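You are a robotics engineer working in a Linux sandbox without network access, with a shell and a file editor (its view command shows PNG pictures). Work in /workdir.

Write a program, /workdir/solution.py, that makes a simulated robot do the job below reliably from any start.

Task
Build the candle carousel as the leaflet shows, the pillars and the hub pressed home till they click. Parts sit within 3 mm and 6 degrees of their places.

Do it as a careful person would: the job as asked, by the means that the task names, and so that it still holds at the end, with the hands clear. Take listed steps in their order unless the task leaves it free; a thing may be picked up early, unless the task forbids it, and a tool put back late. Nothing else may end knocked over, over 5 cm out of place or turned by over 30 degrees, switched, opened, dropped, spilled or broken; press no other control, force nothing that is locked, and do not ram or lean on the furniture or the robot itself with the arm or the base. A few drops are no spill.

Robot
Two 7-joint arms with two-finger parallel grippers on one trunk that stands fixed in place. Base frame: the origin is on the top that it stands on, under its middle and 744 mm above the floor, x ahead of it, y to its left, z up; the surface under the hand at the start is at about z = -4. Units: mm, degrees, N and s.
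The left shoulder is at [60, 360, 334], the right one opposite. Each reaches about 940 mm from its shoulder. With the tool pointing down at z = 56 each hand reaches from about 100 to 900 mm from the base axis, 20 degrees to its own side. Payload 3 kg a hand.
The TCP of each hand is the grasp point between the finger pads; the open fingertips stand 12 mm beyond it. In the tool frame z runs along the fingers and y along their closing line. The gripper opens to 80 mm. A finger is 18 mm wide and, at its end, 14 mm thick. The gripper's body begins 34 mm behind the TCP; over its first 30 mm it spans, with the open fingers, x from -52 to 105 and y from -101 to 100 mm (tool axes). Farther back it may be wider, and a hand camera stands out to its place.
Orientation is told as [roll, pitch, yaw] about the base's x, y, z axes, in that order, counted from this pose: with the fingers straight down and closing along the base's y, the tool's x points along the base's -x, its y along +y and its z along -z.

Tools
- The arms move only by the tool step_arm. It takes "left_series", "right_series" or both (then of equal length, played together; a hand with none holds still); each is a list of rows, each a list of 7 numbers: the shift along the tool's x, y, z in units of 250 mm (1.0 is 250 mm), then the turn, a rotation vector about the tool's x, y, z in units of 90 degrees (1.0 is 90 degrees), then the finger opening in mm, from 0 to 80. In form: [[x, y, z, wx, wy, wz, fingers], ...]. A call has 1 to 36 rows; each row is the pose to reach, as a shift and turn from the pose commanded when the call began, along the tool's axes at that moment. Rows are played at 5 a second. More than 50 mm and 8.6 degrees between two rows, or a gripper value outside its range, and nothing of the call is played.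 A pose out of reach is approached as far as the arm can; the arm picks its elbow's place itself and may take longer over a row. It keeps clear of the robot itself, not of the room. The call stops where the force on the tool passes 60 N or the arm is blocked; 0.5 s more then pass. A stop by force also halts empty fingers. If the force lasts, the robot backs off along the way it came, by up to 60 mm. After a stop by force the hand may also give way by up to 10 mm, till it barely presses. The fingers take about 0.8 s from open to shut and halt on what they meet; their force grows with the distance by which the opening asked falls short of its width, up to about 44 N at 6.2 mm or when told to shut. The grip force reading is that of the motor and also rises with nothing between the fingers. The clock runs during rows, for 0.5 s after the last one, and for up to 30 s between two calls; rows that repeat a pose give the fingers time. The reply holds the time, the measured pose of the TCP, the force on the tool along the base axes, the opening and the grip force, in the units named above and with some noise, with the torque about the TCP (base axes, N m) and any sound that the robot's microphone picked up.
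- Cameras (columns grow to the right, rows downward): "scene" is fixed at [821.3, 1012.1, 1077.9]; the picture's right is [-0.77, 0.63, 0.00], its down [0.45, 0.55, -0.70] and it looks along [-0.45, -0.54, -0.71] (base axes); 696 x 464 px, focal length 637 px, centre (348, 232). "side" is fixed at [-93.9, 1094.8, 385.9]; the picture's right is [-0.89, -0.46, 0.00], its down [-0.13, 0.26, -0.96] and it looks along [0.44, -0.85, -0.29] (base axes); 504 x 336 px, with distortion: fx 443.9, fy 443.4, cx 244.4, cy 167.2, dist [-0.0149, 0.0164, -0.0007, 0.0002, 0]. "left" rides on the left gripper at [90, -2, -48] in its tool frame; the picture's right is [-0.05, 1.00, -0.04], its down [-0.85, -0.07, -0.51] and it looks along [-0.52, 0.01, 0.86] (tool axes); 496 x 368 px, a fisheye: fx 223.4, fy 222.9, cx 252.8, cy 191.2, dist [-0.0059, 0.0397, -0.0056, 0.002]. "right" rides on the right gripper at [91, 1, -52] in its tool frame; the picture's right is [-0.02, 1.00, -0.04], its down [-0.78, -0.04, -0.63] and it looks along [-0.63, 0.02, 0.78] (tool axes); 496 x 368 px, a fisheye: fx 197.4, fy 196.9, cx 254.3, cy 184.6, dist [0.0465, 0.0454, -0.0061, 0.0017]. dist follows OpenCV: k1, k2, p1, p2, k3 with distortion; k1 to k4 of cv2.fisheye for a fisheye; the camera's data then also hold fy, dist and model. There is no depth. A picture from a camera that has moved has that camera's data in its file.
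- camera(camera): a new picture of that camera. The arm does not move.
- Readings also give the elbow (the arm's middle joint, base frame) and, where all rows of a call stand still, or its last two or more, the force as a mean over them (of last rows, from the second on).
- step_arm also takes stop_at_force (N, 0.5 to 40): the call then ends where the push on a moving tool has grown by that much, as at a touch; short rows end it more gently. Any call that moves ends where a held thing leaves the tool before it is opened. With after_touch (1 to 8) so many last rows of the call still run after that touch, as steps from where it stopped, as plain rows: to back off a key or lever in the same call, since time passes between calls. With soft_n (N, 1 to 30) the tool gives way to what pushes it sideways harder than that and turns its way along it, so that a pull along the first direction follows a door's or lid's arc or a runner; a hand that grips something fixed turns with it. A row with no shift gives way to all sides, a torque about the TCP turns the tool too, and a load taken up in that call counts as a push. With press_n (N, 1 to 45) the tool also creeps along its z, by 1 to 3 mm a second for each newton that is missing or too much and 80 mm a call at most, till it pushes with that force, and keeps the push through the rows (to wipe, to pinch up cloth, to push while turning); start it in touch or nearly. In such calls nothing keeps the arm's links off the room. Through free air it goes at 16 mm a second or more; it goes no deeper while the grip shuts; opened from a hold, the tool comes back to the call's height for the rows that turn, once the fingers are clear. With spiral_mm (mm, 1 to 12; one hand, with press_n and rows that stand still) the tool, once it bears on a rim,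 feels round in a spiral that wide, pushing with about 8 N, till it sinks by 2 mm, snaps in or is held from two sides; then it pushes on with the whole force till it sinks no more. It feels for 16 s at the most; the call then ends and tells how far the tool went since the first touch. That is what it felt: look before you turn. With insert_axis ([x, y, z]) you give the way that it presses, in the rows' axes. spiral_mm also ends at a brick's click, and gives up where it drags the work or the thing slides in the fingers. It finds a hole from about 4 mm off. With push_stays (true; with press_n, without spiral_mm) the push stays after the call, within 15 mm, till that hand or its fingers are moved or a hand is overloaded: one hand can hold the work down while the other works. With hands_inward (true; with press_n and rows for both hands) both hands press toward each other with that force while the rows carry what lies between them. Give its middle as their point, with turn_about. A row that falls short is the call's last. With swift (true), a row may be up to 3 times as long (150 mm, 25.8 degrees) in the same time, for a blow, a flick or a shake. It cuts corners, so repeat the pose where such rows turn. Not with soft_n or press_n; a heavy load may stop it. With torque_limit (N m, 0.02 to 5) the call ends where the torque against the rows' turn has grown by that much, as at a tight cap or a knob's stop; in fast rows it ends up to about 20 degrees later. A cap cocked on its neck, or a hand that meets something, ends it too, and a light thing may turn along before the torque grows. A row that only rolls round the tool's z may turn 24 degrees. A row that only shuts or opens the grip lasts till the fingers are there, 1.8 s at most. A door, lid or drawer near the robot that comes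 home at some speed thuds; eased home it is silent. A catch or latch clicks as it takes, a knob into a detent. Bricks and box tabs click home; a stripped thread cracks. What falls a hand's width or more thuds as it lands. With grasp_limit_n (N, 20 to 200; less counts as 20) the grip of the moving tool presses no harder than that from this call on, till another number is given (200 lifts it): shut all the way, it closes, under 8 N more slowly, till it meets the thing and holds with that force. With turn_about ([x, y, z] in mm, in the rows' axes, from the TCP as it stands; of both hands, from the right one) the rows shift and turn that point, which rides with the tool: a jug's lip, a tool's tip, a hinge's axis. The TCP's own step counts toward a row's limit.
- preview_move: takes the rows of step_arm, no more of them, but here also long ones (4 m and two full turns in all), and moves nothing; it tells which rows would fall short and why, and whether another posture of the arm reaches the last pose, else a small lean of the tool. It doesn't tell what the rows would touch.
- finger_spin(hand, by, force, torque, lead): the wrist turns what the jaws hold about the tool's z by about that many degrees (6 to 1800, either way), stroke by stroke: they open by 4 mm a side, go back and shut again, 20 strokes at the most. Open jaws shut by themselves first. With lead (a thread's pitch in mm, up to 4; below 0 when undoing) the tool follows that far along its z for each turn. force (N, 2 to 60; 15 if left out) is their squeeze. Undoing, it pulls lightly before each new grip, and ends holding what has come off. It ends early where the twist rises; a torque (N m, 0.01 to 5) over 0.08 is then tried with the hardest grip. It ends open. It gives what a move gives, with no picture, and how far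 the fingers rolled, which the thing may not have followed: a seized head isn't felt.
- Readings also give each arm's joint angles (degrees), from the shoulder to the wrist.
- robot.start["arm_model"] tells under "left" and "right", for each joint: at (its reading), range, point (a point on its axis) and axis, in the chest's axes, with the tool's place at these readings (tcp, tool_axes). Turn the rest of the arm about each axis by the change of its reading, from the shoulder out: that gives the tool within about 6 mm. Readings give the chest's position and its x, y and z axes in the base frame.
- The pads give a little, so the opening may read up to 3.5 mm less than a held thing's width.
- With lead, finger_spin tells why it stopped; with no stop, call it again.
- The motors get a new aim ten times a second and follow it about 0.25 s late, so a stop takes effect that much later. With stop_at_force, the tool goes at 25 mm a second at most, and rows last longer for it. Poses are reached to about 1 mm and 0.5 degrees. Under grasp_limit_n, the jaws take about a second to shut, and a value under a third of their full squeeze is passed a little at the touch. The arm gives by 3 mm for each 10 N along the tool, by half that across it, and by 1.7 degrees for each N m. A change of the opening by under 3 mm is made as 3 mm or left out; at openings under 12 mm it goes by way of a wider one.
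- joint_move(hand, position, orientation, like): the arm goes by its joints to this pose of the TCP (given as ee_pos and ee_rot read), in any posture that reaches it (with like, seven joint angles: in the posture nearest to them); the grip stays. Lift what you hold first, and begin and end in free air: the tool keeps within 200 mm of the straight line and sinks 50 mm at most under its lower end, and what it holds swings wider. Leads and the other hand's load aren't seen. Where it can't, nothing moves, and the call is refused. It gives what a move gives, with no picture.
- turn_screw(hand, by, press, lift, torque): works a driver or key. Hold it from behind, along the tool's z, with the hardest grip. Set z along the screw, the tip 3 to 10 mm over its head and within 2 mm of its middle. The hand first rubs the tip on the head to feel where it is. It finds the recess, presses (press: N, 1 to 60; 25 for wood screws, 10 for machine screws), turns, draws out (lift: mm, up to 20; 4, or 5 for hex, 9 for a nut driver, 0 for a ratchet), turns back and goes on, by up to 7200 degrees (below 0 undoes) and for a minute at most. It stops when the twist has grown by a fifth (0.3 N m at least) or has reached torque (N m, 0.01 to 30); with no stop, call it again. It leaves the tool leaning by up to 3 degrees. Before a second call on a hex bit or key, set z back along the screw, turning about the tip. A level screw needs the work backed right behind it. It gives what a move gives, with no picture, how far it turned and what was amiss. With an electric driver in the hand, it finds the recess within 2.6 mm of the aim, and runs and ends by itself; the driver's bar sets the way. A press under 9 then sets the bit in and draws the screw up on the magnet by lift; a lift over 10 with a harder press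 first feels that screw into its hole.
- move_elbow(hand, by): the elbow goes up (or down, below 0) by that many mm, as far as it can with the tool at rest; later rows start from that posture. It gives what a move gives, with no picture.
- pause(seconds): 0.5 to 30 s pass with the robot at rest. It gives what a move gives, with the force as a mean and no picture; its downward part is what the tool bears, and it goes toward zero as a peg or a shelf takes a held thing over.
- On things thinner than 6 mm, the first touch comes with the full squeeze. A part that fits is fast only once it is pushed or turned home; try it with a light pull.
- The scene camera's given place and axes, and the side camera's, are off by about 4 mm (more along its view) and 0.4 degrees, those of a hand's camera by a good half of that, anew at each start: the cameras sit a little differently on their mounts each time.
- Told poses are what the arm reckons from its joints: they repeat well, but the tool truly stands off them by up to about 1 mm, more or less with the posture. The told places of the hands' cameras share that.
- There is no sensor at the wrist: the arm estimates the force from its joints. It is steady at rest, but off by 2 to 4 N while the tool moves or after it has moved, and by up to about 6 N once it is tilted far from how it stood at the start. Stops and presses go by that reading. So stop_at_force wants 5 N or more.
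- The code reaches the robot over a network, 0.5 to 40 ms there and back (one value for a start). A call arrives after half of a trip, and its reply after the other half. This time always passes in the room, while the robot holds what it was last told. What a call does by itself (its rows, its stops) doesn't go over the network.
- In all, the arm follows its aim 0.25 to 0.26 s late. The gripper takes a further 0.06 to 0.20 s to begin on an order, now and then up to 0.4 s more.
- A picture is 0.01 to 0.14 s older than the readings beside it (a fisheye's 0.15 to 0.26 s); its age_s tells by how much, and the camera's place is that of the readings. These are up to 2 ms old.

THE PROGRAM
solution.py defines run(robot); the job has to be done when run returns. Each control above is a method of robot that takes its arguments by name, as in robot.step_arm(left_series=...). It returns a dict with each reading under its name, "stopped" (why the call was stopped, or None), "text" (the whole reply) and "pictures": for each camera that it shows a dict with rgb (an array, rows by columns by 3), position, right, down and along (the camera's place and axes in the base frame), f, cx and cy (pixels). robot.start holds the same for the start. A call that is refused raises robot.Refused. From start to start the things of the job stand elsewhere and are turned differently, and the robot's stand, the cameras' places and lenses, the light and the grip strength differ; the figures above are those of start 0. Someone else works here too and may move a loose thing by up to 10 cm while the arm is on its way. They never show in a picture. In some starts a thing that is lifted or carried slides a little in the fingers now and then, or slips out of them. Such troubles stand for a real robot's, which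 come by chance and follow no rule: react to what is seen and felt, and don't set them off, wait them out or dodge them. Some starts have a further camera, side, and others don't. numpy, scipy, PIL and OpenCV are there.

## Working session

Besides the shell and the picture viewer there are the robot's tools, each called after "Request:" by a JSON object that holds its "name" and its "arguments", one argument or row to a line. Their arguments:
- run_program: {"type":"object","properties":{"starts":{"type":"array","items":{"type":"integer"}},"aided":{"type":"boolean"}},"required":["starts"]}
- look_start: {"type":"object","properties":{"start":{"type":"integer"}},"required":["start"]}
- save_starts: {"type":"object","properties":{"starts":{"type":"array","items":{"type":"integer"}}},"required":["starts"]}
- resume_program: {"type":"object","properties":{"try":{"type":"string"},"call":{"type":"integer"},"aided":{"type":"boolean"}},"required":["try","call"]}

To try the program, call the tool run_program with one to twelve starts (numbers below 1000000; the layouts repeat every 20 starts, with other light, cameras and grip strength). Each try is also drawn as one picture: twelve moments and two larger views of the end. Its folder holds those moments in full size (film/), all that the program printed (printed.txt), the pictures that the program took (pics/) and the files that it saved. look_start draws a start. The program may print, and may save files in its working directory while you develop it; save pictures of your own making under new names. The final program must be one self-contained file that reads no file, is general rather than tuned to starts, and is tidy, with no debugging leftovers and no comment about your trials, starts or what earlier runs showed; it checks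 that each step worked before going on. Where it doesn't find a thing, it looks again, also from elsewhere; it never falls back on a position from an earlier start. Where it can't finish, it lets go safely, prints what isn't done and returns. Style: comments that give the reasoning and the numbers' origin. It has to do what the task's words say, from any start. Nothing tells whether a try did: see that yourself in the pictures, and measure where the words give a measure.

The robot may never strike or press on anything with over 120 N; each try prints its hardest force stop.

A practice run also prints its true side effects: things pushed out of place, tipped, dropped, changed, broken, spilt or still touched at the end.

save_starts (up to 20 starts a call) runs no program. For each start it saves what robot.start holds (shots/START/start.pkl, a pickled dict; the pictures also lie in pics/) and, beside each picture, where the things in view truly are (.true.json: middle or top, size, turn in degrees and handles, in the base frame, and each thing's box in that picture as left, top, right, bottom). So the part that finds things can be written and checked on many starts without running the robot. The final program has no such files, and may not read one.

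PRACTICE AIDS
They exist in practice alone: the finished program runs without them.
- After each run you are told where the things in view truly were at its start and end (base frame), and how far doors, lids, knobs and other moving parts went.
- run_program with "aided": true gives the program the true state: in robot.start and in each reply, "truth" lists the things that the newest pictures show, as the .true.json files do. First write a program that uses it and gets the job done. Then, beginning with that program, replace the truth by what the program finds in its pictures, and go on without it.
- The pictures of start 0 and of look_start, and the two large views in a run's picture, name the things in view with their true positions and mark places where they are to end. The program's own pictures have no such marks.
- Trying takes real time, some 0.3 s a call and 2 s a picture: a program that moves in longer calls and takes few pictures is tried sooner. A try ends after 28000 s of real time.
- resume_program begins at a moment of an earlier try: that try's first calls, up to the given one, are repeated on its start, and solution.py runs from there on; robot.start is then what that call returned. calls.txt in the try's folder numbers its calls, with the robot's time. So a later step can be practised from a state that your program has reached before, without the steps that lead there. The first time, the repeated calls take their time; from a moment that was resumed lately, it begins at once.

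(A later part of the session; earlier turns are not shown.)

```bash
cd /workdir && cat src/f_vision.py
```

```text
# ---------------------------------------------------------------------------
# Seeing: a shape's outline is laid over the pictures and moved onto the edges there
# ---------------------------------------------------------------------------
def tints(rgb):
    """ln(red / green), ln(blue / green) and ln(brightness); the 8 counts calm the grain in the dark."""
    logs = np.log(np.maximum(rgb, 0) + 8)
    return np.stack([logs[..., 0] - logs[..., 1], logs[..., 2] - logs[..., 1],
                     (logs[..., 0] + logs[..., 1]) / 2], -1)


def likeness(tint, paint):
    """From 0 to 1: how well a tint agrees with a paint."""
    hue, half_angle, least, greatest = np.moveaxis(PAINT_TABLE[paint], -1, 0)
    strength = np.hypot(tint[..., 0], tint[..., 1]) + 1e-3
    off_hue = np.abs(wrap(np.degrees(np.arctan2(tint[..., 1], tint[..., 0])) - hue)) - half_angle
    misfit = ((np.maximum(off_hue, 0) / 10) ** 2 + (np.maximum(1 - strength / least, 0) / 0.35) ** 2
              + (np.maximum(strength - greatest, 0) / 0.12) ** 2)
    return 1 / (1 + misfit ** 2)


def edge_likeness(inner, outer, paint):
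    """From 0 to 1: how much it looks as if this paint ended between two tints."""
    step = inner - outer
    contrast = np.sqrt(step[..., 0] ** 2 + step[..., 1] ** 2 + 0.3 * step[..., 2] ** 2)
    contrast = np.where(paint == PAINT["dark"], -0.5 * step[..., 2], contrast)
    contrast = np.where(paint == PAINT["steel"], 2 * contrast, contrast)
    contrast = np.where((paint == PAINT["white"]) & (step[..., 2] < -0.2), 0, contrast)
    return likeness(inner, paint) * np.clip((contrast - 0.04) / 0.25, 0, 1)


def white_balance(rgb):
    """Gains that turn the commonest near-grey, which is the table's, into grey."""
    tint = tints(rgb[::3, ::3].reshape(-1, 3).astype(float))
    tint = tint[(tint[:, 2] > np.log(50)) & (tint[:, 2] < np.log(240)), :2]
    grey = np.zeros(2)
    for window in (0.3, 0.2, 0.15, 0.1, 0.07, 0.07):
        grey = np.median(tint[norm(tint - grey) < window], axis=0)
    return np.exp(-vec(grey[0], 0, grey[1]))


def camera_pose(picture):
    axes = np.array([picture["right"], picture["down"], picture["along"]], float).T
    return pose(picture["position"], Rotation.from_matrix(axes).as_matrix())


class Camera:
    """A hand's camera: where it is told to sit on the tool, and where it is found to sit."""

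    def __init__(self, picture, tool):
        self.told = inverse(tool) @ camera_pose(picture)
        self.mount = self.told.copy()
        self.gains = np.ones(3)
        self.focal = vec(picture["f"], picture["fy"])
        self.centre = vec(picture["cx"], picture["cy"]) - 0.5  # told from the corner of the first pixel
        self.dist = np.array(picture["dist"], float)

    def pixels(self, points):
        """OpenCV's fisheye model, for points in the camera's frame."""
        off_axis = np.hypot(points[..., 0], points[..., 1]) + 1e-9
        angle = np.arctan2(off_axis, points[..., 2])
        bent = angle * np.polyval([*self.dist[::-1], 1], angle * angle)
        return self.centre + self.focal * points[..., :2] * (bent / off_axis)[..., None]


class View:
    """One picture of a hand's camera, with the hand as it stood."""

    def __init__(self, camera, picture, opening):
        self.camera = camera
        self.tool = camera_pose(picture) @ inverse(camera.told)
        self.raw = picture["rgb"]
        self.hand = finger_shape(opening)
        self.load = []  # (shape, pose) of the other hand and of what was held
        self.balance()

    def balance(self):
        self.rgb = (self.raw * self.camera.gains).astype(np.float32)
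        self.tint = tints(cv2.GaussianBlur(self.rgb, (0, 0), 0.6)).astype(np.float32)
        self._patches = {}

    @property
    def frame(self):
        return self.tool @ self.camera.mount

    @property
    def eye(self):
        return self.frame[:3, 3]

    def pixels(self, points):
        return self.camera.pixels(apply(inverse(self.frame), points))

    def shows(self, pixels):
        """Whether pixels lie in the picture and in the lens's circle, which is about as wide."""
        height, width = self.rgb.shape[:2]
        return ((pixels > 4).all(-1) & (pixels < (width - 5, height - 5)).all(-1)
                & (norm(pixels - self.camera.centre) < 0.475 * width))

    @staticmethod
    def sample(image, pixels):
        grid = pixels.reshape(len(pixels), -1, 2).astype(np.float32)
        values = cv2.remap(image, grid, None, cv2.INTER_LINEAR, borderMode=cv2.BORDER_REPLICATE)
        return values.reshape(*pixels.shape[:-1], *image.shape[2:])

    def patches(self, paint):
        """A picture that is high where this paint stands out from what is around it."""
        if paint not in self._patches:
            like = likeness(self.tint, paint).astype(np.float32)
            if paint in (PAINT["steel"], PAINT["dark"]):
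                # Neither has a colour of its own: they are thin things darker than their ground.
                ground = cv2.morphologyEx(self.tint[..., 2], cv2.MORPH_CLOSE, np.ones((11, 11)))
                like *= np.clip((ground - self.tint[..., 2]) / 0.25, 0, 1)
            self._patches[paint] = cv2.GaussianBlur(like, (0, 0), 1.2) - 0.6 * cv2.blur(like, (41, 41))
        return self._patches[paint]

    def cast(self, shape, T, points):
        """Depth and paint at which the rays toward these points meet a shape."""
        eye = apply(inverse(T), self.eye)
        rays = unit(points.reshape(-1, 3) - self.eye) @ T[:3, :3]
        depth, paint = np.full(len(rays), np.inf), np.full(len(rays), -1)
        near = norm(np.cross(rays, shape.middle - eye)) < shape.radius
        if near.any():
            depth[near], paint[near] = shape.cast(eye, rays[near])
        paint[np.isinf(depth)] = -1
        return depth.reshape(points.shape[:-1]), paint.reshape(points.shape[:-1])


class Outline:
    """The points of a shape at which a view should show one of its paints ending."""

    def __init__(self, view, shape, T, others=(), spacing=2.5, offset=np.eye(4)):
        """The shape stands at T @ offset, the points are kept in T's frame; others may hide some."""
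        self.view = view
        T = T @ offset
        eye = apply(inverse(T), view.eye)
        focal = view.camera.focal[0]
        local, tangent = shape.creases(eye, spacing * max(norm(eye - shape.middle), 60) / focal)
        points, tangent = apply(T, local), tangent @ T[:3, :3].T
        distance = norm(points - view.eye)
        # One pixel across the line; rays at these many pixels tell the paints on its two sides.
        across = unit(np.cross(tangent, points - view.eye)) * (distance / focal)[:, None]
        probes = points + vec(-1.5, -0.1, 0.1, 1.5)[:, None, None] * across
        depth, paint = view.cast(shape, T, probes)
        on_line = np.abs(depth[1:3] - distance) < 4
        # Of two paints, the nearer or the more telling one counts as the inside.
        flip = on_line[1] & (~on_line[0] | np.isin(paint[1], (PAINT["wood"], PAINT["white"])))
        keep = on_line.any(0) & (depth[1:3].min(0) > distance - 4) & (paint[1] != paint[2])
        keep &= (paint[0] == paint[1]) & (paint[2] == paint[3])
        self.whole = max(keep.sum(), 1)
        keep &= view.shows(view.pixels(points))
        probes = points[keep] + vec(-3, 3)[:, None, None] * across[keep]
        free = np.ones(keep.sum(), bool)
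        for other, place in [(view.hand, view.tool), *others]:
            free &= view.cast(other, place, probes)[0].min(0, initial=np.inf) > distance[keep] - 3
        keep[keep] = free
        self.points = apply(offset, local[keep])
        self.outward = (np.where(flip[:, None], -across, across) @ T[:3, :3] @ offset[:3, :3].T)[keep]
        self.paint = np.where(flip, paint[2], paint[1])[keep]

    def scores(self, poses, reach=1.5, count=90):
        """For each pose, the summed likeness of the outline's points, and how many were used."""
        chosen = np.unique(np.linspace(0, len(self.points) - 1, min(count, len(self.points))).astype(int))
        if not len(chosen):
            return np.zeros(len(poses)), 0
        sides = self.points[chosen] + vec(-reach, reach)[:, None, None] * self.outward[chosen]
        seen = inverse(self.view.frame) @ poses
        points = np.einsum("pij,snj->psni", seen[:, :3, :3], sides) + seen[:, None, None, :3, 3]
        tint = View.sample(self.view.tint, self.view.camera.pixels(points))
        return edge_likeness(tint[:, 0], tint[:, 1], self.paint[chosen]).sum(1), len(chosen)

    def find_edges(self, T, reach):
        """Looks up to reach pixels across the outline at pose T for the edge that belongs to it."""
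        pixels = self.view.pixels(apply(T, self.points))
        self.normal = unit(self.view.pixels(apply(T, self.points + self.outward)) - pixels)
        along = self.normal[:, ::-1] * (1, -1)
        steps = np.arange(-reach - 2, reach + 2.1, 0.5)
        grid = pixels[:, None] + steps[:, None] * self.normal[:, None]
        rgb = sum(View.sample(self.view.rgb, grid + k * along[:, None]) for k in (-1, 0, 1)) / 3
        tint = tints(rgb)
        change = ndimage.gaussian_filter1d(rgb, 1.3, axis=1, order=1)
        # Shadows and shading change all channels alike, so a change of hue counts more.
        slope = norm(change - 0.5 * change.mean(-1, keepdims=True))
        before, here, after = slope[:, 3:-5], slope[:, 4:-4], slope[:, 5:-3]
        like = edge_likeness(tint[:, 1:-7], tint[:, 8:], self.paint[:, None])
        merit = like * np.sqrt(here) * (here >= before) * (here > after)
        merit *= 1 - 0.4 * (steps[4:-4] / reach) ** 2
        best = np.arange(len(merit)), merit.argmax(1)
        bend = np.minimum(before[best] - 2 * here[best] + after[best], -1e-6)
        offset = steps[4:-4][best[1]] + 0.25 * np.clip((before[best] - after[best]) / bend, -1, 1)
        self.edges = pixels + offset[:, None] * self.normal
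        self.trust = like[best] * (merit[best] > 0)

    def misses(self, T):
        return ((self.view.pixels(apply(T, self.points)) - self.edges) * self.normal).sum(1)


def least_misses(misses, trust, start, reach):
    """Robust Gauss-Newton. The unknowns are scaled so that 1 is what each is expected to be off by."""
    x = np.array(start, float)
    for width in (reach, reach / 2, reach / 3, reach / 4):
        now = misses(x)
        J = np.array([(misses(x + 0.01 * step) - now) / 0.01 for step in np.eye(len(x))]).T
        weight = trust / (1 + (now / max(width, 0.6)) ** 2) ** 2
        x -= np.linalg.solve(J.T @ (weight[:, None] * J) + np.eye(len(x)), J.T @ (weight * now) + x)
    return x


def nudged(T, change, about):
    """T shifted by change[:3] and turned by change[3:], both in the frame about."""
    return about @ pose(change[:3], turn(change[3:])) @ inverse(about) @ T


def hunt(shape, views, guess, doubt, about, others=()):
    """A random search for the pose whose outline lies best on edges; it brings a Sighting within reach."""
    draws = np.random.default_rng(0).normal(size=(5, 400, 6)) * doubt
    for share, changes in zip((1, 0.8, 0.6, 0.4, 0.2), draws):
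        poses = np.array([guess, *(nudged(guess, share * change, about) for change in changes)])
        score = sum(Outline(view, shape, guess, others).scores(poses, 1 + 2 * share, 60)[0] for view in views)
        guess = poses[np.argmax(score)]
    return guess


def best_lean(shape, views, pivot, height, others=()):
    """The pose, leaning by up to 3 degrees with its axis at this height on pivot, that lies best on edges."""
    leans = [lean for lean in grid(range(-9, 10), range(-9, 10), [0]) / 3 if norm(lean) <= 3]
    poses = np.array([pose(pivot, turn(lean)) @ pose(-UP * height) for lean in leans])
    score = sum(Outline(view, shape, pose(pivot - UP * height), [*others, *view.load]).scores(poses, 2)[0] for view in views)
    return poses[np.argmax(score)]


class Sighting:
    """A pose fitted to some views. agreement: the share of the visible outline that lies on edges."""

    def __init__(self, members, views, guess, doubt, others=(), about=None, reach=4.0):
        """members: (shape, offset) pairs that move as one.

        doubt: by how many mm and degrees guess may be off, along the axes of the frame about.
        reach: how many mm from the first outline its edges are sought.
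        """
        about = pose(guess[:3, 3]) if about is None else about
        # The seventh unknown: blur makes all of an outline seem up to a third of a pixel wider or thinner.
        doubt = np.maximum(vec(*doubt, 0.3), 1e-4)
        x = np.zeros(7)

        def place(x):
            return nudged(guess, (x * doubt)[:6], about)

        def misses(x):
            T = place(x)
            return np.concatenate([line.misses(T) for line in lines]) + x[6] * doubt[6]

        hiding = {view: [*others, *(pair for pair in view.load if pair[0] is not members[0][0])] for view in views}
        self.pose, self.agreement, self.count, self.lines = guess, 0.0, 0, []
        for share in (1, 0.6, 0.3) if reach < 5 else (1, 0.7, 0.4, 0.15):
            T = place(x)
            lines = [Outline(view, shape, T, hiding[view], offset=offset) for view in views for shape, offset in members]
            lines = [line for line in lines if len(line.points)]
            if not lines:
                return
            for line in lines:
                distance = norm(apply(T, line.points.mean(0)) - line.view.eye)
                pixels = np.clip(round(share * reach * line.view.camera.focal[0] / distance), 2, 14)
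                line.find_edges(T, pixels)
            trust = np.concatenate([line.trust for line in lines])
            x = least_misses(misses, trust, x, pixels)
        self.pose, self.lines, self.count = place(x), lines, len(trust)
        self.agreement = (np.minimum(trust / 0.3, 1) * (np.abs(misses(x)) < 1.3)).sum() / (len(trust) + 3)


def calibrate(camera, views, shape, guess, size_doubt, others=()):
    """Corrects the camera's mount from views of the base, which stands level, and of the fingers.

    The fingers fix the camera's place on the tool, the base its axes; the views' distances
    from each other give the base's size. Returns the base's pose and that size factor.
    """
    # The mount is said to be off by a good 2 mm, more along the view, and by 0.2 degrees.
    doubt = vec(3, 3, 5, 0.3, 0.3, 0.3, 20, 20, 20, 10, size_doubt)

    def settle(x):
        change = x * doubt
        camera.mount = camera.told @ pose(change[:3], turn(change[3:6]))
        T = pose(guess[:3, 3] + change[6:9], turn(UP * change[9]) @ guess[:3, :3])
        return T, 1 + change[10]

    def misses(x):
        T, size = settle(x)
        grown = T @ np.diag([size, size, size, 1])
        return np.concatenate([line.misses(grown) for line in lines]
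                              + [line.misses(line.view.tool) for line in pads])

    lead = inverse(camera.told) @ camera.mount
    x = np.r_[lead[:3, 3], turn_of(lead[:3, :3]), np.zeros(5)] / doubt
    for reach in (6, 4, 2.5, 2):
        T, size = settle(x)
        lines = [line for line in (Outline(view, shape, T, others) for view in views) if len(line.points)]
        pads = [pad_outline(view) for view in views]
        for line in lines:
            line.find_edges(T @ np.diag([size, size, size, 1]), reach)
        for line in pads:
            line.find_edges(line.view.tool, min(reach, 3))
        x = least_misses(misses, np.concatenate([line.trust for line in lines + pads]), x, reach)
    return settle(x)


def pad_outline(view):
    """The outline of the black pads, without their grooved inner faces."""
    line = Outline(view, view.hand, view.tool, spacing=1.5)
    dark = line.paint == PAINT["dark"]
    keep = dark & (np.abs(line.points[:, 1]) > np.abs(line.points[dark, 1]).min() + 1.5)
    line.points, line.outward, line.paint = line.points[keep], line.outward[keep], line.paint[keep]
    return line


def grid(*ranges):
    return np.stack(np.meshgrid(*ranges, indexing="ij"), -1).reshape(-1, len(ranges)).astype(float)


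def moved_copies(T, shifts):
    poses = np.tile(T, (len(shifts), 1, 1))
    poses[:, :3, 3] += shifts
    return poses


def find_pads(camera, views):
    """A first correction of the camera's place on the tool: the shift that puts the pads right."""
    for span, reach in ((9.0, 3.0), (1.8, 1.5)):
        shifts = grid(*[np.linspace(-span, span, 13)] * 3)
        score = sum(pad_outline(view).scores(view.tool @ moved_copies(np.eye(4), shifts), reach)[0]
                    for view in views)
        camera.mount = shifted(camera.mount, -shifts[score > 0.98 * score.max()].mean(0))


def likely_places(shape, views, stances, centre, span):
    """Poses within span (x, y) of centre at which the views show the shape's paints, the likeliest first.

    Each of the stances, poses over the origin, is tried at every point of a 3 mm grid.
    """
    step = 3.0 if shape.radius < 200 else 9.0
    cores = np.array([apply(stance, [point for point, _ in shape.core]) for stance in stances])
    xs, ys = (np.arange(-half, half, step) for half in span + np.abs(cores[..., :2]).max((0, 1)))
    cells = (grid(xs, ys, [0]) + vec(*centre[:2], 0)).reshape(len(xs), -1, 3)
    levels, paints = 5 * np.round(cores[..., 2] / 5), np.array([paint for _, paint in shape.core])
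    layers = {}  # how much of a paint the views show over each cell, at one level
    for level in np.unique(levels):
        wanted = np.unique(paints[(levels == level).any(0)])
        amounts, weights = 0, 0.05
        for view in views:
            pixels = view.pixels(cells + level * UP)
            weight = view.shows(pixels) * (300 / norm(cells - view.eye)) ** 4  # near views count most
            amounts += weight * np.array([View.sample(view.patches(paint), pixels) for paint in wanted])
            weights += weight
        layers.update({(level, paint): np.float32(amount / weights) for paint, amount in zip(wanted, amounts)})
    best, which = np.zeros(cells.shape[:2]), np.zeros(cells.shape[:2], int)
    for index, core in enumerate(cores):
        score = sum(np.roll(layers[level, paint], (round(-x / step), round(-y / step)), (0, 1))
                    for (x, y, _), level, paint in zip(core, levels[index], paints))
        which[score > best] = index
        best = np.maximum(best, score)
    peaks = (best == ndimage.maximum_filter(best, 7)) & (best > 0.1 * len(shape.core))
    peaks &= (np.abs(cells[..., :2] - centre[:2]) < span).all(-1)
    return [shifted(stances[which[peaks][k]], cells[peaks][k]) for k in np.argsort(-best[peaks])[:200]]
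```

```bash
cd /workdir && rm -f v/a.png; python3 dev/pics.py 048_start62:700,710,731,753 && cat dev/views.py dev/t62.py
```

```text
"views(run, snap): G, builder, {n: View}"
import pickle
from snapl import load
def views(run,n=None):
    S=pickle.load(open(f'/workdir/runs/{run}/snaps.pkl','rb')); G,b=load(run,max(k for k in S if k<=n) if n else min(S))
    L=pickle.load(open(f'/workdir/runs/{run}/log.pkl','rb')); V={}; wd={'left':80,'right':80}
    for nm,a,o in L:
        if isinstance(o,dict):
            for h in wd: wd[h]=o.get(h+'_gripper_width',wd[h])
        if nm=='camera': p=o['pictures'][a['camera']]; V[p['n']]=v=G['View'](b.arms[a['camera']=='right'].camera,p,wd[a['camera']]); v.truth=o.get('truth')
    return G,b,V
import sys,time
from snapl import load
G,b=load('044_start7',603); globals().update({k:v for k,v in G.items() if k not in('print','__name__','run')})
np.set_printoptions(precision=1,suppress=True,linewidth=200)
th=b.world.the('crown'); print(P(th.pose),th.lost); t=time.time(); pp=pinches(th); print({k:len(v) for k,v in pp.items()},time.time()-t)
m=plan_rescue(b.world,b.arms,th); print(m.cost,time.time()-t)
if m.pick: print(m.pick.tool,m.grip,m.pick.cost,m.pick.strain,m.pick.posture,m.pick.arm.name)
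w=b.world; print('table',w.table,'base',w.the('base').pose[:3,3],[apply(th.pose,polar(74*w.scale,a,4)) for a in (90,210,330)],'leaflet',w.the('leaflet').pose[:3,3])
print([t.pose[:3,3] for t in w.all('pillar')+w.all('candle')])
rows=[]
arm=b.arms[1]
for wd,gs in pp.items():
    hand=arm.hand(wd+14)
    for k,g in gs.items():
        T=th.pose@g; sunk=th.skin[:,2].min()+1-apply(T,hand.skin)[:,2].min(); T=shifted(T,UP*max(sunk,0))
        body=apply(T,hand.skin[hand.skin[:,2]<-30])[:,2].min()-w.table-RACK_TOP
        gaps={t.kind:0 for t in w.resting([th])}; gaps={k_:min(arm.gap(hand,T,w.obstacles([u for u in w.things if u is not t])) for t in w.all(k_)) for k_ in ('pillar','candle','base','leaflet','disc','spindle')}
        own=th.shape.clearance(hand,inverse(th.pose)@T)
        rows.append((min(body,own,*gaps.values()),wd,k,T[:3,3],round(body),round(own),{a:round(v) for a,v in gaps.items()}))
for r in sorted(rows,key=lambda r:-r[0])[:10]: print(*r)
for arm in b.arms:
  for wd in (21,19):
    for k,s in plan_picks(w,arm,[th],Grip(None,wd/w.scale,wd+14,()),pp[wd]):
        print(arm.name,k,s.cost,s.posture,[ (j,arm.link_gap(j,s.balls)) for j in arm.chain.postures(s.tool)],s.rise)
        for z in (20,40,60,80,100,140,180): print('   ',z,round(arm.gap(arm.hand(wd+14),shifted(s.tool,UP*z),s.balls)),end='')
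        print()
```

View /workdir/v/a.png

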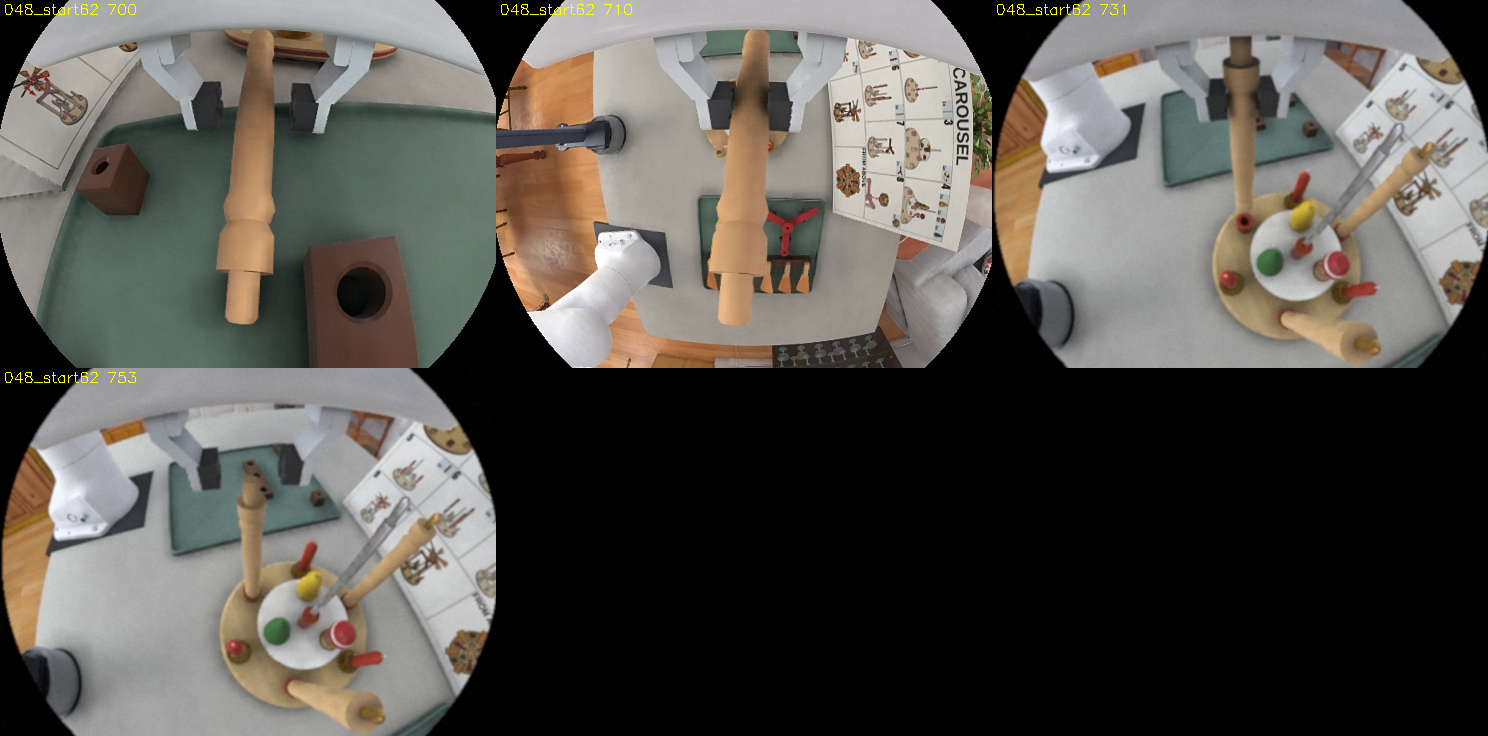

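```bash
cd /workdir && cat src/i_plan.py
```

```text
# ---------------------------------------------------------------------------
# Planning one part's move: which part, which seat, which arm, and from which side
# ---------------------------------------------------------------------------
class Seat:
    """A place on another thing. The part goes in over its last depth mm and fits again after period degrees."""

    def __init__(self, kind, owner, local, depth, period):
        self.kind, self.owner, self.local, self.depth, self.period = kind, owner, local, depth, period

    @property
    def pose(self):
        return self.owner.pose @ self.local

    def height_of(self, thing):
        return (inverse(self.pose) @ thing.pose)[2, 3]


# point: lies between the pads. width: of the part there. opening: on the way to it.
# tilts: of the hand against the part's axis, the best first. turns: about that axis.
Grip = namedtuple("Grip", "point width opening tilts turns", defaults=[range(0, 360, 6)])
STEEP = (0, 10, -10, 17, 24, -20, 32, 40, 48)
LEANING = (20, 25, 15, 30, 36, 42, 50, -20, -30, 8, -10, 0)  # the wrist leans away from the spindle
VANE_BLOCK = (18.5, 0, 34)
# Each kind's grips, the best first; the higher ones keep the gripper's body over close neighbours.
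GRIPS = {
    # Tall parts are held as far down as that body, 34 mm behind the TCP, allows.
    "spindle": [Grip((0, 0, 192), 6, 28, STEEP)],
    "pillar": [Grip((0, 0, 148), 16, 36, STEEP, range(0, 360, 12))],
    "disc": [Grip((0, 0, 34), 17, 32, STEEP), Grip((0, 0, 39), 17, 32, STEEP)],
    "toadstool": [Grip((0, 0, 41), 28, 44, LEANING), Grip((0, 0, 45), 28, 38, LEANING)],
    "bell": [Grip((0, 0, 39), 20, 40, LEANING), Grip((0, 0, 44), 19, 32, LEANING)],
    # At the rims of its tiers; its slopes would squeeze it out.
    "tree": [Grip((0, 0, 33.5), 22.8, 40, LEANING), Grip((0, 0, 49), 15.8, 30, LEANING)],
    "candle": [Grip((0, 0, z), 14, 30, LEANING, range(0, 360, 12)) for z in (56, 66)],
    "crown": [Grip((0, 0, 22), 28, 44, STEEP)],
    "hub": [Grip((0, 0, 34), 58, 76, STEEP, range(0, 360, 15)), Grip((0, 0, 42), 58, 70, STEEP)],
    "vane": [Grip(VANE_BLOCK, 12, 28, STEEP, (0, 180))],
}
# On its way down the spindle the disc is held from the side: below 65 degrees the spindle meets the camera.
SIDE_GRIP = Grip((0, 0, 28), 17, 28, (71,))
# A part that has fallen over is taken by its foot, which leaves the usual grip free for the other hand.
UPENDED = [sign * tilt for tilt in (*range(100, 181, 10), *range(90, 39, -10)) for sign in (1, -1)]
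FOOT_GRIPS = {
    **dict.fromkeys(SPOTS, [Grip((0, 0, 3.5), 22, 42, UPENDED)]),
    "spindle": [Grip((0, 0, z), 6, 24, UPENDED) for z in (60, 100, 140)],
    "pillar": [Grip((0, 0, z), 16.5, 34, UPENDED) for z in (95, 60)],
    "candle": [Grip((0, 0, z), 14, 30, UPENDED) for z in (22, 8)],
    "crown": [Grip(polar(50, angle, 4.5), 14.6, 32, UPENDED, (angle, angle + 180)) for angle in (90, 210, 330)],
    "hub": [Grip((0, 0, 1), 17, 34, UPENDED)],
    "vane": [Grip((0, 0, z), 8, 24, UPENDED, (90, 270)) for z in (5, 2)],
    "disc": [],
}
RACK_GRIP = Grip((0, 0, 27), 22, 46, (0,))
HAND_GAP = 130  # from this far apart one hand goes straight to the other
EASY_REACH = 300  # nearer to its shoulder a hand comes down to the table only with a tilt of 20 degrees or more


class Stand:
    """The hand at one end of a move: at grasp in the frame of its subject, which is a thing or a seat."""

    def __init__(self, arm, subject, grasp, opening, rise, balls):
        self.arm, self.subject, self.grasp, self.rise, self.balls = arm, subject, grasp, rise, balls
        self.tool, self.cost, hand = subject.pose @ grasp, np.inf, arm.hand(opening)
        loose = isinstance(subject, Thing) and subject.parent is None
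        if loose:  # a part that lies flat is taken with the very tips, which just clear its ground
            sunk = subject.skin[:, 2].min() + 1 - apply(self.tool, hand.skin)[:, 2].min()
            if sunk > 13:
                return
            self.tool = shifted(self.tool, UP * max(sunk, 0))
            self.grasp = inverse(subject.pose) @ self.tool
        wrist = apply(self.tool, (0, 0, -215)) - arm.chain.shoulder
        if norm(wrist[:2]) > 200 and norm(wrist) < 800:
            body = apply(self.tool, hand.skin[hand.skin[:, 2] < -30])
            clutter = arm.world.table + (RACK_TOP if loose else RIM_TOP)
            gap = min(arm.gap(hand, self.tool, balls), body[:, 2].min() - clutter)
            # The pictures place things to 2 mm; from 14 mm on, more room is worth nothing.
            if gap > 2:
                self.cost = max(14 - gap, 0) ** 2 / 6 + max(norm(wrist) - 620, 0) / 15
                self.cost += abs(wrap(bearing(self.tool[:3, 1]) - 90 - bearing(wrist))) / 120  # the wrist's roll
                self.cost += 10 * sum(np.abs((self.tool - T) / (1, 1, 1, 50)).max() < 0.4 for T in arm.world.failures)

    @property
    def retreat(self):
        """The shifts by which the hand leaves a part that it has placed; from the side it first clears the spindle."""
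        if isinstance(self.subject, Thing):
            return []
        back = -30 * self.tool[:3, 2]
        return [back, back + 45 * UP] if self.subject.kind == "disc" and self.subject.depth else [45 * UP]

    @cached_property
    def posture(self):
        """The joints rise mm above this stand, if the arm can come straight down from there; else None.

        Near the shoulder, or in the other hand, a part can be reached only along the tilted fingers.
        """
        arm, back = self.arm, -self.tool[:3, 2]
        ways = [UP, back / back[2]] if isinstance(self.subject, Thing) and back[2] > 0.6 else [UP]
        if self.subject is arm.other.held:
            ways = [back]
        for way, joints in product(ways, arm.chain.postures(self.tool)):
            lifts = np.linspace(0, self.rise, 3 + int(self.rise / 80))
            for shift in [*self.retreat, *np.outer(lifts, way)]:
                T = shifted(self.tool, shift)
                joints = arm.chain.solve(T, joints)
                if not arm.chain.is_easy(joints) or arm.link_gap(joints, self.balls) < 8:
                    break
                if shift[:2].any() and arm.gap(arm.hand(40), T, self.balls) < 2:
                    break
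            else:
                if arm.can_leave(joints, self.balls):
                    return joints
        return None

    def confirm(self, tool):
        """The clearances hold only near the pose for which they were worked out."""
        change = inverse(self.tool) @ tool
        if norm(change[:3, 3]) > 12 or norm(turn_of(change[:3, :3])) > 10:
            raise Changed("a close look calls for another plan")

    @property
    def strain(self):
        """What the posture adds to the cost: a swung or folded elbow, a twisted or straight wrist leave few ways out."""
        if self.posture is None:
            return np.inf
        _, _, swing, fold, twist, bend, _ = self.posture
        excess = abs(swing) - 15, fold - 160, fold - 168, abs(twist) - 50, 10 - bend
        trapped = isinstance(self.subject, Thing) and not self.arm.laden(
            self.subject.shape, inverse(self.grasp)).can_leave(self.posture, self.balls)
        return np.maximum(excess, 0) @ (0.2, 0.3, 2, 0.1, 0.3) + 12 * trapped


Move = namedtuple("Move", "cost pick place grip")
NO_MOVE = Move(np.inf, None, None, None)


def cheapest(moves, best):
    """The cheapest of these moves and the best one so far; postures take long to find, so they come last."""
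    for move in sorted(moves, key=lambda move: move.cost):
        cost = move.cost
        for end in filter(None, (move.pick, move.place)):
            cost += end.strain if cost < best.cost else 0
        if cost < best.cost:
            best = move._replace(cost=cost)
    return best


def grasp_of(grip, scale, turned, tilt):
    return pose(vec(*grip.point) * scale, tool_axes(turned, tilt))


def plan_picks(world, arm, things, grip, grasps):
    """Yields (key, stand) for the grasps, on each of the things, at which the open hand has room."""
    shape, giver, hand = things[0].shape, arm.other, arm.hand(grip.opening)
    for thing in things:
        in_rack = thing.kind == "vane" and not world.is_fallen("vane", thing.pose)  # its grip ends just above that
        balls = arm.fixtures([thing] + world.all("tray") * in_rack)
        for key, grasp in grasps.items():
            rise = HAND_GAP if giver.held else max(thing.skin[:, 2].max() - (thing.pose @ grasp)[2, 3] + 35, 50)
            stand = Stand(arm, thing, grasp, grip.opening, rise, balls)
            if stand.cost < np.inf:
                room = shape.clearance(hand, stand.grasp)
                for opening in (giver.width, giver.width + 10) if giver.held else ():
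                    room = min(room, 0.5 * giver.hand(opening).clearance(hand, thing.local @ grasp) - 0.5)
                stand.cost += 2 * max(3 - room, 0)
                if room > 0.5:
                    yield key, stand


def plan_move(world, arms, things, seats, grips):
    """The cheapest move of one of the things to one of the seats; a part that is held already has no pick."""
    holder, grip, best = next((arm for arm in arms if arm.held), None), grips[0], NO_MOVE
    # The part will have left its old place, and the side grip is made to pass the spindle.
    passed = things + (world.all("spindle") if grip is SIDE_GRIP else [])
    for rank, tilt in enumerate(grip.tilts[:1] if holder else grip.tilts):
        for arm in [holder] if holder else sorted(arms, key=lambda arm: arm.is_parked):
            reluctance = 2 * rank + arm.is_parked
            if reluctance >= best.cost:
                continue
            if holder:  # a vane fits only one way round
                turns = [0] if arm.held.kind == "vane" else grip.turns
                grasps = {turned: upright((0, 0, 0), turned) @ inverse(arm.held.local) for turned in turns}
                picks = [(0, None, 0)]
            else:
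                grasps = {turned: grasp_of(grip, world.scale, turned, tilt) for turned in grip.turns}
                picks = [(turned, stand, stand.cost) for turned, stand in plan_picks(world, arm, things, grip, grasps)
                         if reluctance + stand.cost < best.cost]
            balls, opening, moves = arm.fixtures(passed), (arm.width if holder else grip.width) + 7, []
            for seat, turned in product(seats, grasps):
                fitting = [(pick, cost) for azimuth, pick, cost in picks if (azimuth - turned) % seat.period == 0]
                if fitting:
                    place = Stand(arm, seat, grasps[turned], opening, seat.depth + 25, balls)
                    moves += [Move(reluctance + cost + place.cost, pick, place, grip) for pick, cost in fitting]
            best = cheapest(moves, best)
    return best if best.place or holder or len(grips) < 2 else plan_move(world, arms, things, seats, grips[1:])


def ground_grasps(grip, scale, lying):
    """The wide gripper gets down to a lying part only from above and with its closing line about level."""
    grasps = {key: grasp_of(grip, scale, *key) for key in product(grip.turns, grip.tilts)}
    return {key: T for key, T in grasps.items() if abs((lying @ T)[2, 1]) < 0.15 < -(lying @ T)[2, 2]}


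def pinches(thing):
    """Grasps across any limb of a lying part, with a level closing line, as {width: {key: grasp}}."""
    found, skin = {}, thing.skin
    spots = apply(thing.pose, [thing.shape.middle, *(point for point, _ in thing.shape.core)])
    spots = spots[np.unique(np.round(spots / 12), axis=0, return_index=True)[1]]
    for index, yaw, tilt in product(range(len(spots)), range(0, 360, 6), (0, 10, -10, 20, 30, 42, 55)):
        tool = pose(spots[index], tool_axes(yaw, tilt))
        x, y, z = apply(inverse(tool), skin).T
        ends = [y[(np.abs(x - half) < 6) & (np.abs(z) < 12) & (np.abs(y) < 40)] for half in (-5, 5)]
        # The pads must lie about flat on it, or they would turn it or squeeze it out.
        if min(map(len, ends)) > 1 and abs(ends[0].max() - ends[1].max()) + abs(ends[0].min() - ends[1].min()) < 5:
            low, high = min(map(min, ends)), max(map(max, ends))
            grasp = inverse(thing.pose) @ tool @ pose((0, (low + high) / 2, 0))
            found.setdefault(round(high - low), {})[index, yaw, tilt] = grasp
    return {width: grasps for width, grasps in found.items() if 4 < width < 66}


def plan_rescue(world, arms, thing):
    """A pick of a fallen part by its foot; else, to move it to where there is room, wherever the fingers get at it."""
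    best = NO_MOVE
    for grip, arm in product(FOOT_GRIPS[thing.kind], arms):
        picks = plan_picks(world, arm, [thing], grip, ground_grasps(grip, world.scale, thing.pose))
        best = cheapest([Move(stand.cost + grip.tilts.index(tilt) / 3, stand, None, grip)
                         for (_, tilt), stand in picks], best)
    moves = []
    for (width, grasps), arm in product(pinches(thing).items() if best.cost > 40 else (), arms):
        grip = Grip(None, width / world.scale, width + 14, ())
        moves += [Move(40 + stand.cost + abs(tilt) / 10 + norm(stand.tool[:3, 3] - thing.middle) / 10, stand, None, grip)
                  for (_, _, tilt), stand in plan_picks(world, arm, [thing], grip, grasps)]
    return cheapest(moves, best)


def plan_rest(world, arm, lying):
    """A move that sets the held part, as it was lying, on the bare table between the trays.

    Its pick is the one to follow, for which there has to be room too.
    """
    thing, base, balls, moves = arm.held, world.the("base"), arm.fixtures(), []
    lying = shifted(lying, -vec(*apply(lying, thing.shape.middle)[:2], apply(lying, thing.shape.skin)[:, 2].min()))
    grip = (FOOT_GRIPS[thing.kind] * int(lean_of(lying) > 45) + GRIPS[thing.kind])[0]
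    again = min(ground_grasps(grip, world.scale, lying).values(), key=lambda T: (lying @ T)[2, 2],
                default=inverse(thing.local))
    for x, y, yaw in product(range(180, 601, 30), (-30, 0, 30), range(0, 360, 20)):
        seat = Seat(thing.kind, base, inverse(base.pose) @ upright((x, y, world.table), yaw) @ lying, 0, 360)
        if arm.gap(thing.shape, seat.pose, balls) > 15:
            place = Stand(arm, seat, inverse(thing.local), arm.width + 16, 50, balls)
            pick = Stand(arm, seat, again, grip.opening, 50, balls)
            moves.append(Move(place.cost + pick.cost, pick, place, grip))
    return cheapest(moves, NO_MOVE)


def meeting_poses(arm):
    """Yields tool poses, over the carousel, at which the held part points to the other hand as far as the fingers do."""
    foot = -arm.held.local[:3, 2]
    facing, half = np.copysign(1, foot[0]), angle_between(foot, UP) / 2
    for more, swing in product((0, 20, -20), (0, 30, -30)):
        yield pose((400, 0, 400), tool_axes(swing - 90 * arm.side * facing, -facing * min(half + more, 85)))


def plan_tray_path(world, arm, vanes):
    """Two poses through which the tray can be slid so that these vanes are far enough from the shoulder, or None."""
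    tray, shoulder = world.the("tray"), arm.chain.shoulder
    balls = world.obstacles([tray, *world.on_tray()])
    balls = balls[balls[:, 2] < world.table + 40]
    balls[:, 2] = world.table + 2
    grips = apply(inverse(tray.pose), [apply(vane.pose, VANE_BLOCK) for vane in vanes])

    def moved(x, y, yaw):
        return shifted(tray.pose @ upright((0, 0, 0), yaw), (x, y, 0))

    def gaps(T):
        """To each ball, and to the plate under the arm, which ends 100 mm ahead of the shoulder."""
        return np.r_[tray.shape.distance(apply(inverse(T), balls[:, :3])) - balls[:, 3],
                     apply(T, tray.shape.skin)[:, 0].min() - shoulder[0] - 100]

    needed = np.minimum(gaps(tray.pose) - 2, 15)
    # The table reaches over 200 mm beyond the tray's far and outer sides. A degree of turn counts like 4 mm.
    goals = sorted(grid(range(0, 201, 20), range(-160, 21, 20), (0, 15, 30)), key=lambda goal: norm(goal * (1, 1, 4)))
    for distance, goal in product((EASY_REACH + 20, EASY_REACH - 10, EASY_REACH - 40), goals[1:]):
        if norm((apply(moved(*goal), grips) - shoulder)[:, :2]).min() > distance:
            for corner in goal * [(0.5, 0.5, 0.5), (0.4, 1, 0.5), (0.2, 1, 0), (0, 1, 0)]:
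                way = [*np.linspace(goal, corner, 6), *np.linspace(corner, 0, 6)]
                if all((gaps(moved(*point)) > needed).all() for point in way):
                    return [moved(*corner), moved(*goal)]
    return None


def plan_tray_grip(world, arm, path):
    """The best stand at an empty hole of the rack from which the hand can follow the tray's path."""
    tray, stands = world.the("tray"), []
    balls, beyond = arm.fixtures([tray]), arm.fixtures([tray, *world.on_tray()])
    for x, yaw in product((125, 75, 25, -25), (0, 180)):
        grasp = pose((vec(x, 0, 0) + RACK_GRIP.point) * world.scale, tool_axes(yaw))
        stand = Stand(arm, tray, grasp, RACK_GRIP.opening, 50, balls)
        if stand.cost + stand.strain < np.inf:
            if all(arm.chain.is_easy(arm.chain.solve(T @ grasp, stand.posture))
                   and arm.gap(arm.hand(RACK_GRIP.opening), T @ grasp, beyond) > 15 for T in path):
                stands.append(stand)
    if not stands:
        raise Failed("the hand can't take the tray")
    return min(stands, key=lambda stand: stand.cost + stand.strain)
```

```bash
cd /workdir/dev && cat snapl.py && cat > t70.py <<'E'
from views import views
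G,b,V=views('048_start62',695); globals().update({k:v for k,v in G.items() if k not in('print','__name__','run','views')})
np.set_printoptions(precision=1,suppress=True,linewidth=200)
w=b.world; th=[t for t in w.all('pillar') if t.parent is None][0]
F=pose(2*th.shape.middle,turn((180,0,0)))
print(th.shape.middle)
for vs in ([502],[505],[502,505],[696],[700],[696,700]):
    for T in (th.pose,th.pose@F):
        s=w.sight_loose('pillar',[V[n] for n in vs],T,[th]); print(vs,round(s.agreement,2),s.count,P(s.pose))
E
OMP_NUM_THREADS=1 python3 t70.py
```

```text
"load(run,n): the Builder of a snapshot, with the current src"
import subprocess,pickle,io,zlib,os
def load(run,n):
    p=f'/tmp/sl_{os.getpid()}.py'; subprocess.run(['python3','/workdir/dev/build.py','out='+p],capture_output=True)
    G={'__name__':'sol'}; exec(compile(open(p).read(),p,'exec'),G)
    class R: n=0; clock=0; truth=None
    G['REC']=R()
    b=G['Un'](io.BytesIO(zlib.decompress(pickle.load(open(f'/workdir/runs/{run}/snaps.pkl','rb'))[n]))).load()
    G['upgrade'](b)
    return G,b
[ 0.   0.  85.4]
[502] 0.86 104 [420.2 110.4  22.1] lean 92.5 yaw -2.2
[502] 0.94 107 [423.8 284.6   9.2] lean 85.5 yaw -2.8
[505] 0.83 79 [421.  112.6  27.5] lean 95.8 yaw -3.1
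[505] 0.97 85 [424.1 286.6   6.7] lean 82.1 yaw -3.9
[502, 505] 0.85 181 [420.4 111.6  23.4] lean 92.1 yaw -2.0
[502, 505] 0.96 191 [424.1 286.4  13.2] lean 86.3 yaw -2.5
[696] 0.8 220 [420.7 113.1  26.7] lean 95.1 yaw -3.0
[696] 0.95 244 [424.4 287.2  10.1] lean 84.6 yaw -3.2
[700] 0.78 208 [420.9 112.5  26.7] lean 95.1 yaw -3.0
[700] 0.93 264 [424.3 287.   10.7] lean 85.7 yaw -2.6
[696, 700] 0.79 428 [420.8 113.1  26.8] lean 95.0 yaw -3.0
[696, 700] 0.94 509 [424.3 287.2  11. ] lean 85.0 yaw -3.0
```

```bash
cd /workdir/dev && grep -n "search candle {'fallen" ../runs/048*/printed.txt | cut -c1-170 | head -20; cat > t71.py <<'E'
import sys,re,pickle
from views import views
for run in sys.argv[1:]:
    txt=open(f'/workdir/runs/{run}/printed.txt').read().split('\n')
    i=next((i for i,l in enumerate(txt) if "search candle {'fallen" in l),None)
    if i is None: continue
    n0=int(txt[i][1:].split()[0])
    ns=[int(l[1:].split()[0]) for l in txt[i:] if 'sight candle' in re.sub(' +',' ',l)]
    pk=[int(l[1:].split()[0]) for l in txt[i:] if 'PICK candle' in re.sub(' +',' ',l)]
    G,b,V=views(run,pk[0]); np=G['np']; w=b.world
    th=[t for t in w.all('candle') if t.parent is None and G['lean_of'](t.pose)>45]
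    if not th: continue
    th=th[0]; F=G['pose'](2*th.shape.middle,G['turn']((180,0,0)))
    far=sorted(k for k in V if k<=n0)[-2:]
    for vs in [far]+[x for a,c in zip(ns[::2],ns[1::2]) for x in ([a],[a,c]) if G['norm'](V[c].eye-th.middle)<170][:2]:
        r=[w.sight_loose('candle',[V[n] for n in vs],T,[th]) for T in (th.pose,th.pose@F)]
        print(run,vs,[(round(s.agreement,2),s.count) for s in r])
E
OMP_NUM_THREADS=1 python3 t71.py $(cd ../runs; ls -d 048*)
```

```text
../runs/048_start60/printed.txt:164:[331 508s]   search candle {'fallen': True} [('[331.7 595.3   6.8] lean 86.9 yaw 17.9', 0.95)] 0.6s
../runs/048_start64/printed.txt:186:[493 736s]   search candle {'fallen': True} [('[460.6  87.9   9. ] lean 93.1 yaw 163.9', 0.96)] 0.4s
../runs/048_start66/printed.txt:164:[407 553s]   search candle {'fallen': True} [('[369.4 237.2   8.3] lean 90.9 yaw 55.3', 0.97)] 0.4s
048_start60 [328, 331] [(np.float64(0.94), 108), (np.float64(0.97), 114)]
048_start60 [335] [(np.float64(0.92), 71), (np.float64(0.96), 77)]
048_start60 [335, 339] [(np.float64(0.92), 161), (np.float64(0.98), 178)]
048_start64 [490, 493] [(np.float64(0.97), 115), (np.float64(0.94), 113)]
048_start64 [590] [(np.float64(0.97), 106), (np.float64(0.89), 120)]
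048_start64 [590, 595] [(np.float64(0.98), 242), (np.float64(0.86), 292)]
048_start66 [404, 407] [(np.float64(0.97), 114), (np.float64(0.89), 105)]
048_start66 [491] [(np.float64(0.97), 97), (np.float64(0.91), 109)]
048_start66 [491, 495] [(np.float64(0.97), 211), (np.float64(0.9), 246)]
```

```bash
cd /workdir/dev && python3 - <<'E'
from ed import *
sub('g_world','''            doubt, reach = (6, 6, 6, 9, 9, doubt[5]), 1.6 * reach
''','''            doubt, reach = (6, 6, 6, 9, 9, doubt[5]), 1.6 * reach
            if kind in ("pillar", "candle") and lean_of(guess) > 45 and middle[2] < self.table + 80:
                guesses.append(guess @ pose(2 * shape.middle, turn((180, 0, 0))))  # it looks much alike end for end
''')
E
cat ed.py; cd ..; dev/pp.sh 048_start60 215 330 200
```

```text
def sub(f,a,b):
    import glob
    p=glob.glob(f'/workdir/src/{f}*.py')[0] if '/' not in f else f; s=open(p).read()
    assert s.count(a)==1,(f,s.count(a),a[:80]); open(p,'w').write(s.replace(a,b))
def span(f,a,z,b):
    "replace from a up to (not including) z"
    import glob
    p=glob.glob(f'/workdir/src/{f}*.py')[0] if '/' not in f else f; s=open(p).read()
    assert s.count(a)==1,(f,s.count(a),a[:80]); i=s.index(a); j=s.index(z,i+1) if z else len(s); open(p,'w').write(s[:i]+b+s[j:])
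[219 316s] width 24.3 exp 26.0
[219 316s] PLACE toadstool left [372. 150. 88.] yaw -39 tilt 20 cost 6.9 q [ 34. 4. 0. 147. -2. 49. -2.] cpu 81
[225 325s] held toadstool agr 0.93 n 154 tcp [-0.1 0. 0. ] rot [ 0.4 -0. 0.1] foot [-0.1 -0.2 -0. ] w 24.3 |  [-1. -0.1 -1.1] foot 84.0 tilt 1 yaw 10.0
[225 325s] sight disc agr 0.98 n 464 d [-0.1 1.5 0.3] rot [0.1 0. 0.1] in seat [-0.5 0.4 0.3] lean 0.1 yaw -119.8 |  [-0.8 -0.1 -1.2] foot 44.0 tilt 0 yaw -104.0
[231 329s] held toadstool agr 0.96 n 154 tcp [ 0. 0. -0.] rot [-0. 0.1 -0. ] foot [ 0.1 0. -0. ] w 24.3 |  [-0.9 0. -0.6] foot 67.0 tilt 0 yaw 10.0
[231 329s] sight disc agr 0.99 n 928 d [-0.1 0. 0.1] rot [ 0. 0.1 -0. ] in seat [-0.5 0.3 0.4] lean 0.2 yaw -119.8 |  [-0.8 -0.1 -1.4] foot 44.0 tilt 0 yaw -104.0
[236 334s] feel miss [-0.1 -1. -0.5] dF [0.4 0.9 3. ]
[240 338s] sight disc agr 0.87 n 571 d [ 0.2 -0.7 -0.5] rot [ 3. 0. -0.4] in seat [-0.3 -0.3 -0. ] lean 3.2 yaw -120.2 |  [-1. 0.5 -0.9] foot 41.0 tilt 3 yaw -105.0
[240 338s] check toadstool agr 0.87 n 111 in seat [-0.6 -0.9 -0.2] lean 1.6 yaw -24.1 |  [-0.5 0.4 -1.2] foot 47.0 tilt 3 yaw 10.0
[240 338s] sight spindle agr 0.91 n 49 d [0.3 0.3 0.3] rot [ 1.7 0.3 -15.4] in seat [0.2 0.2 0. ] lean 2.0 yaw -15.4 |  [-0.5 0.5 -1.4] foot 16.0 tilt 2 yaw -118.0
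[240 338s] PICK bell left [306. 545. 39.] yaw 120 tilt 20 cost 0.6 q [-36. -2. -3. 166. 47. 28. 37.] cpu 86
[246 350s] sight bell agr 0.87 n 57 d [ 0.4 -0.2 -0.1] rot [ 0. -0.1 0. ] |  [-0.5 -0.9 -1.7] foot 1.0 tilt 0 yaw 148.0
[248 352s] feel miss [0. 0.3 0.5] dF [1.3 0.6 1.1]
[250 353s] sight bell agr 0.95 n 156 d [-0.5 0.9 -1.7] rot [0.1 0. 0. ] |  [ 0. -1.8 0. ] foot 1.0 tilt 0 yaw 148.0
[253 357s] width 16.8 exp 18.5
[253 357s] PLACE bell left [386. 203. 88.] yaw 81 tilt 17 cost 8.3 q [ 30. -5. -5. 162. 43. 24. 66.] cpu 86
[258 366s] held bell agr 0.91 n 73 tcp [ 0.2 -0.2 0.1] rot [ 0. -0. 0.] foot [ 0.2 -0.2 0.1] w 16.8 |  [-0.8 -1.3 -0.8] foot 84.0 tilt 3 yaw 110.0
[258 366s] sight disc agr 0.82 n 532 d [-0.3 0.6 0.5] rot [-0.5 0.2 -0. ] in seat [-0.3 -0.2 0.4] lean 2.7 yaw -120.3 |  [-0.8 -0.2 -1.3] foot 41.0 tilt 3 yaw -105.0
[263 369s] held bell agr 0.95 n 74 tcp [-0.2 -0. -0.1] rot [-0.1 0.6 -0. ] foot [ 0.2 -0. 0. ] w 16.8 |  [-0.1 -1.1 -0.7] foot 69.0 tilt 3 yaw 110.0
[263 369s] sight disc agr 0.81 n 1083 d [-0. -0. -0.] rot [ 0.1 -0. 0. ] in seat [-0.3 -0.2 0.3] lean 2.7 yaw -120.2 |  [-0.8 -0.2 -1.3] foot 41.0 tilt 3 yaw -105.0
[268 374s] feel miss [ 0.7 0.6 -0.2] dF [-0.6 -1.3 0. ]
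[272 377s] sight disc agr 0.75 n 591 d [ 0.5 -0. -0.1] rot [-1.7 0.9 -0.1] in seat [ 0.2 -0.2 0.2] lean 1.6 yaw -120.3 |  [-0.5 -0.6 -1.2] foot 42.0 tilt 2 yaw -105.0
[272 377s] check bell agr 0.83 n 68 in seat [-0.3 -0.6 -0.1] lean 1.0 yaw -84.0 |  [-0.7 -0.4 -1.1] foot 49.0 tilt 2 yaw 110.0
[272 377s] sight spindle agr 0.89 n 49 d [-0.3 -0.1 -0. ] rot [-0.2 1.2 0. ] in seat [-0.2 0.2 -0. ] lean 2.2 yaw -15.4 |  [-1. -0.1 -1.4] foot 16.0 tilt 2 yaw -118.0
[272 377s] !! tree: no hand can take it
[279 391s] search tree {} [] 3.6s
[279 391s] search tree {'fallen': True} [('[318.7 479.1 15.7] lean 102.7 yaw -27.2', 0.72)] 4.4s
[285 407s] search tree {} [] 5.1s
[285 407s] search tree {'fallen': True} [('[318.6 479.1 15.9] lean 103.6 yaw -30.1', 0.72)] 6.7s
[285 407s] PICK tree left [321. 485. 14.] yaw -144 tilt 20 cost 23.8 q [ -46. 5. 15. 162. -157. 7. -18.] cpu 113
[292 430s] sight tree agr 0.91 n 135 d [-0.3 -0.5 -0.8] rot [ 4.9 -3.3 0.6] |  [-0.5 -0.1 -2.1] foot -11.0 tilt 101 yaw -31.0
[295 435s] feel miss [-0.9 -0.6 2.4] dF [0.4 1.4 0.9]
[298 437s] sight tree agr 0.93 n 287 d [-0. 0. 0.] rot [-0. -0. -0.2] |  [ 0.5 -0. -2.2] foot -11.0 tilt 101 yaw -31.0
[302 441s] width 23.0 exp 25.0
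[306 447s] !! tree: joint_move was refused: it found no way there; nothing moved
[307 447s] !! tree: joint_move was refused: it found no way there; nothing moved
[307 447s] !! tree: the left arm has no free way
[307 447s] !! tree: the left arm has no free way
[307 447s] !! tree: the left arm has no free way
[307 447s] !! tree: the left arm has no free way
[307 447s] !! tree: the left arm has no free way
[307 447s] !! tree: the left arm has no free way
[307 447s] !! tree: the left arm has no free way
[307 447s] !! tree: the left arm has no free way
[307 447s] !! tree: the left arm has no free way
[307 447s] !! tree: the left arm has no free way
[307 447s] !! tree: the left arm has no free way
[307 447s] !! tree: the left arm has no free way
[307 447s] !! tree: the left arm has no free way
[307 447s] !! GAVE UP toadstool the left arm has no free way
```

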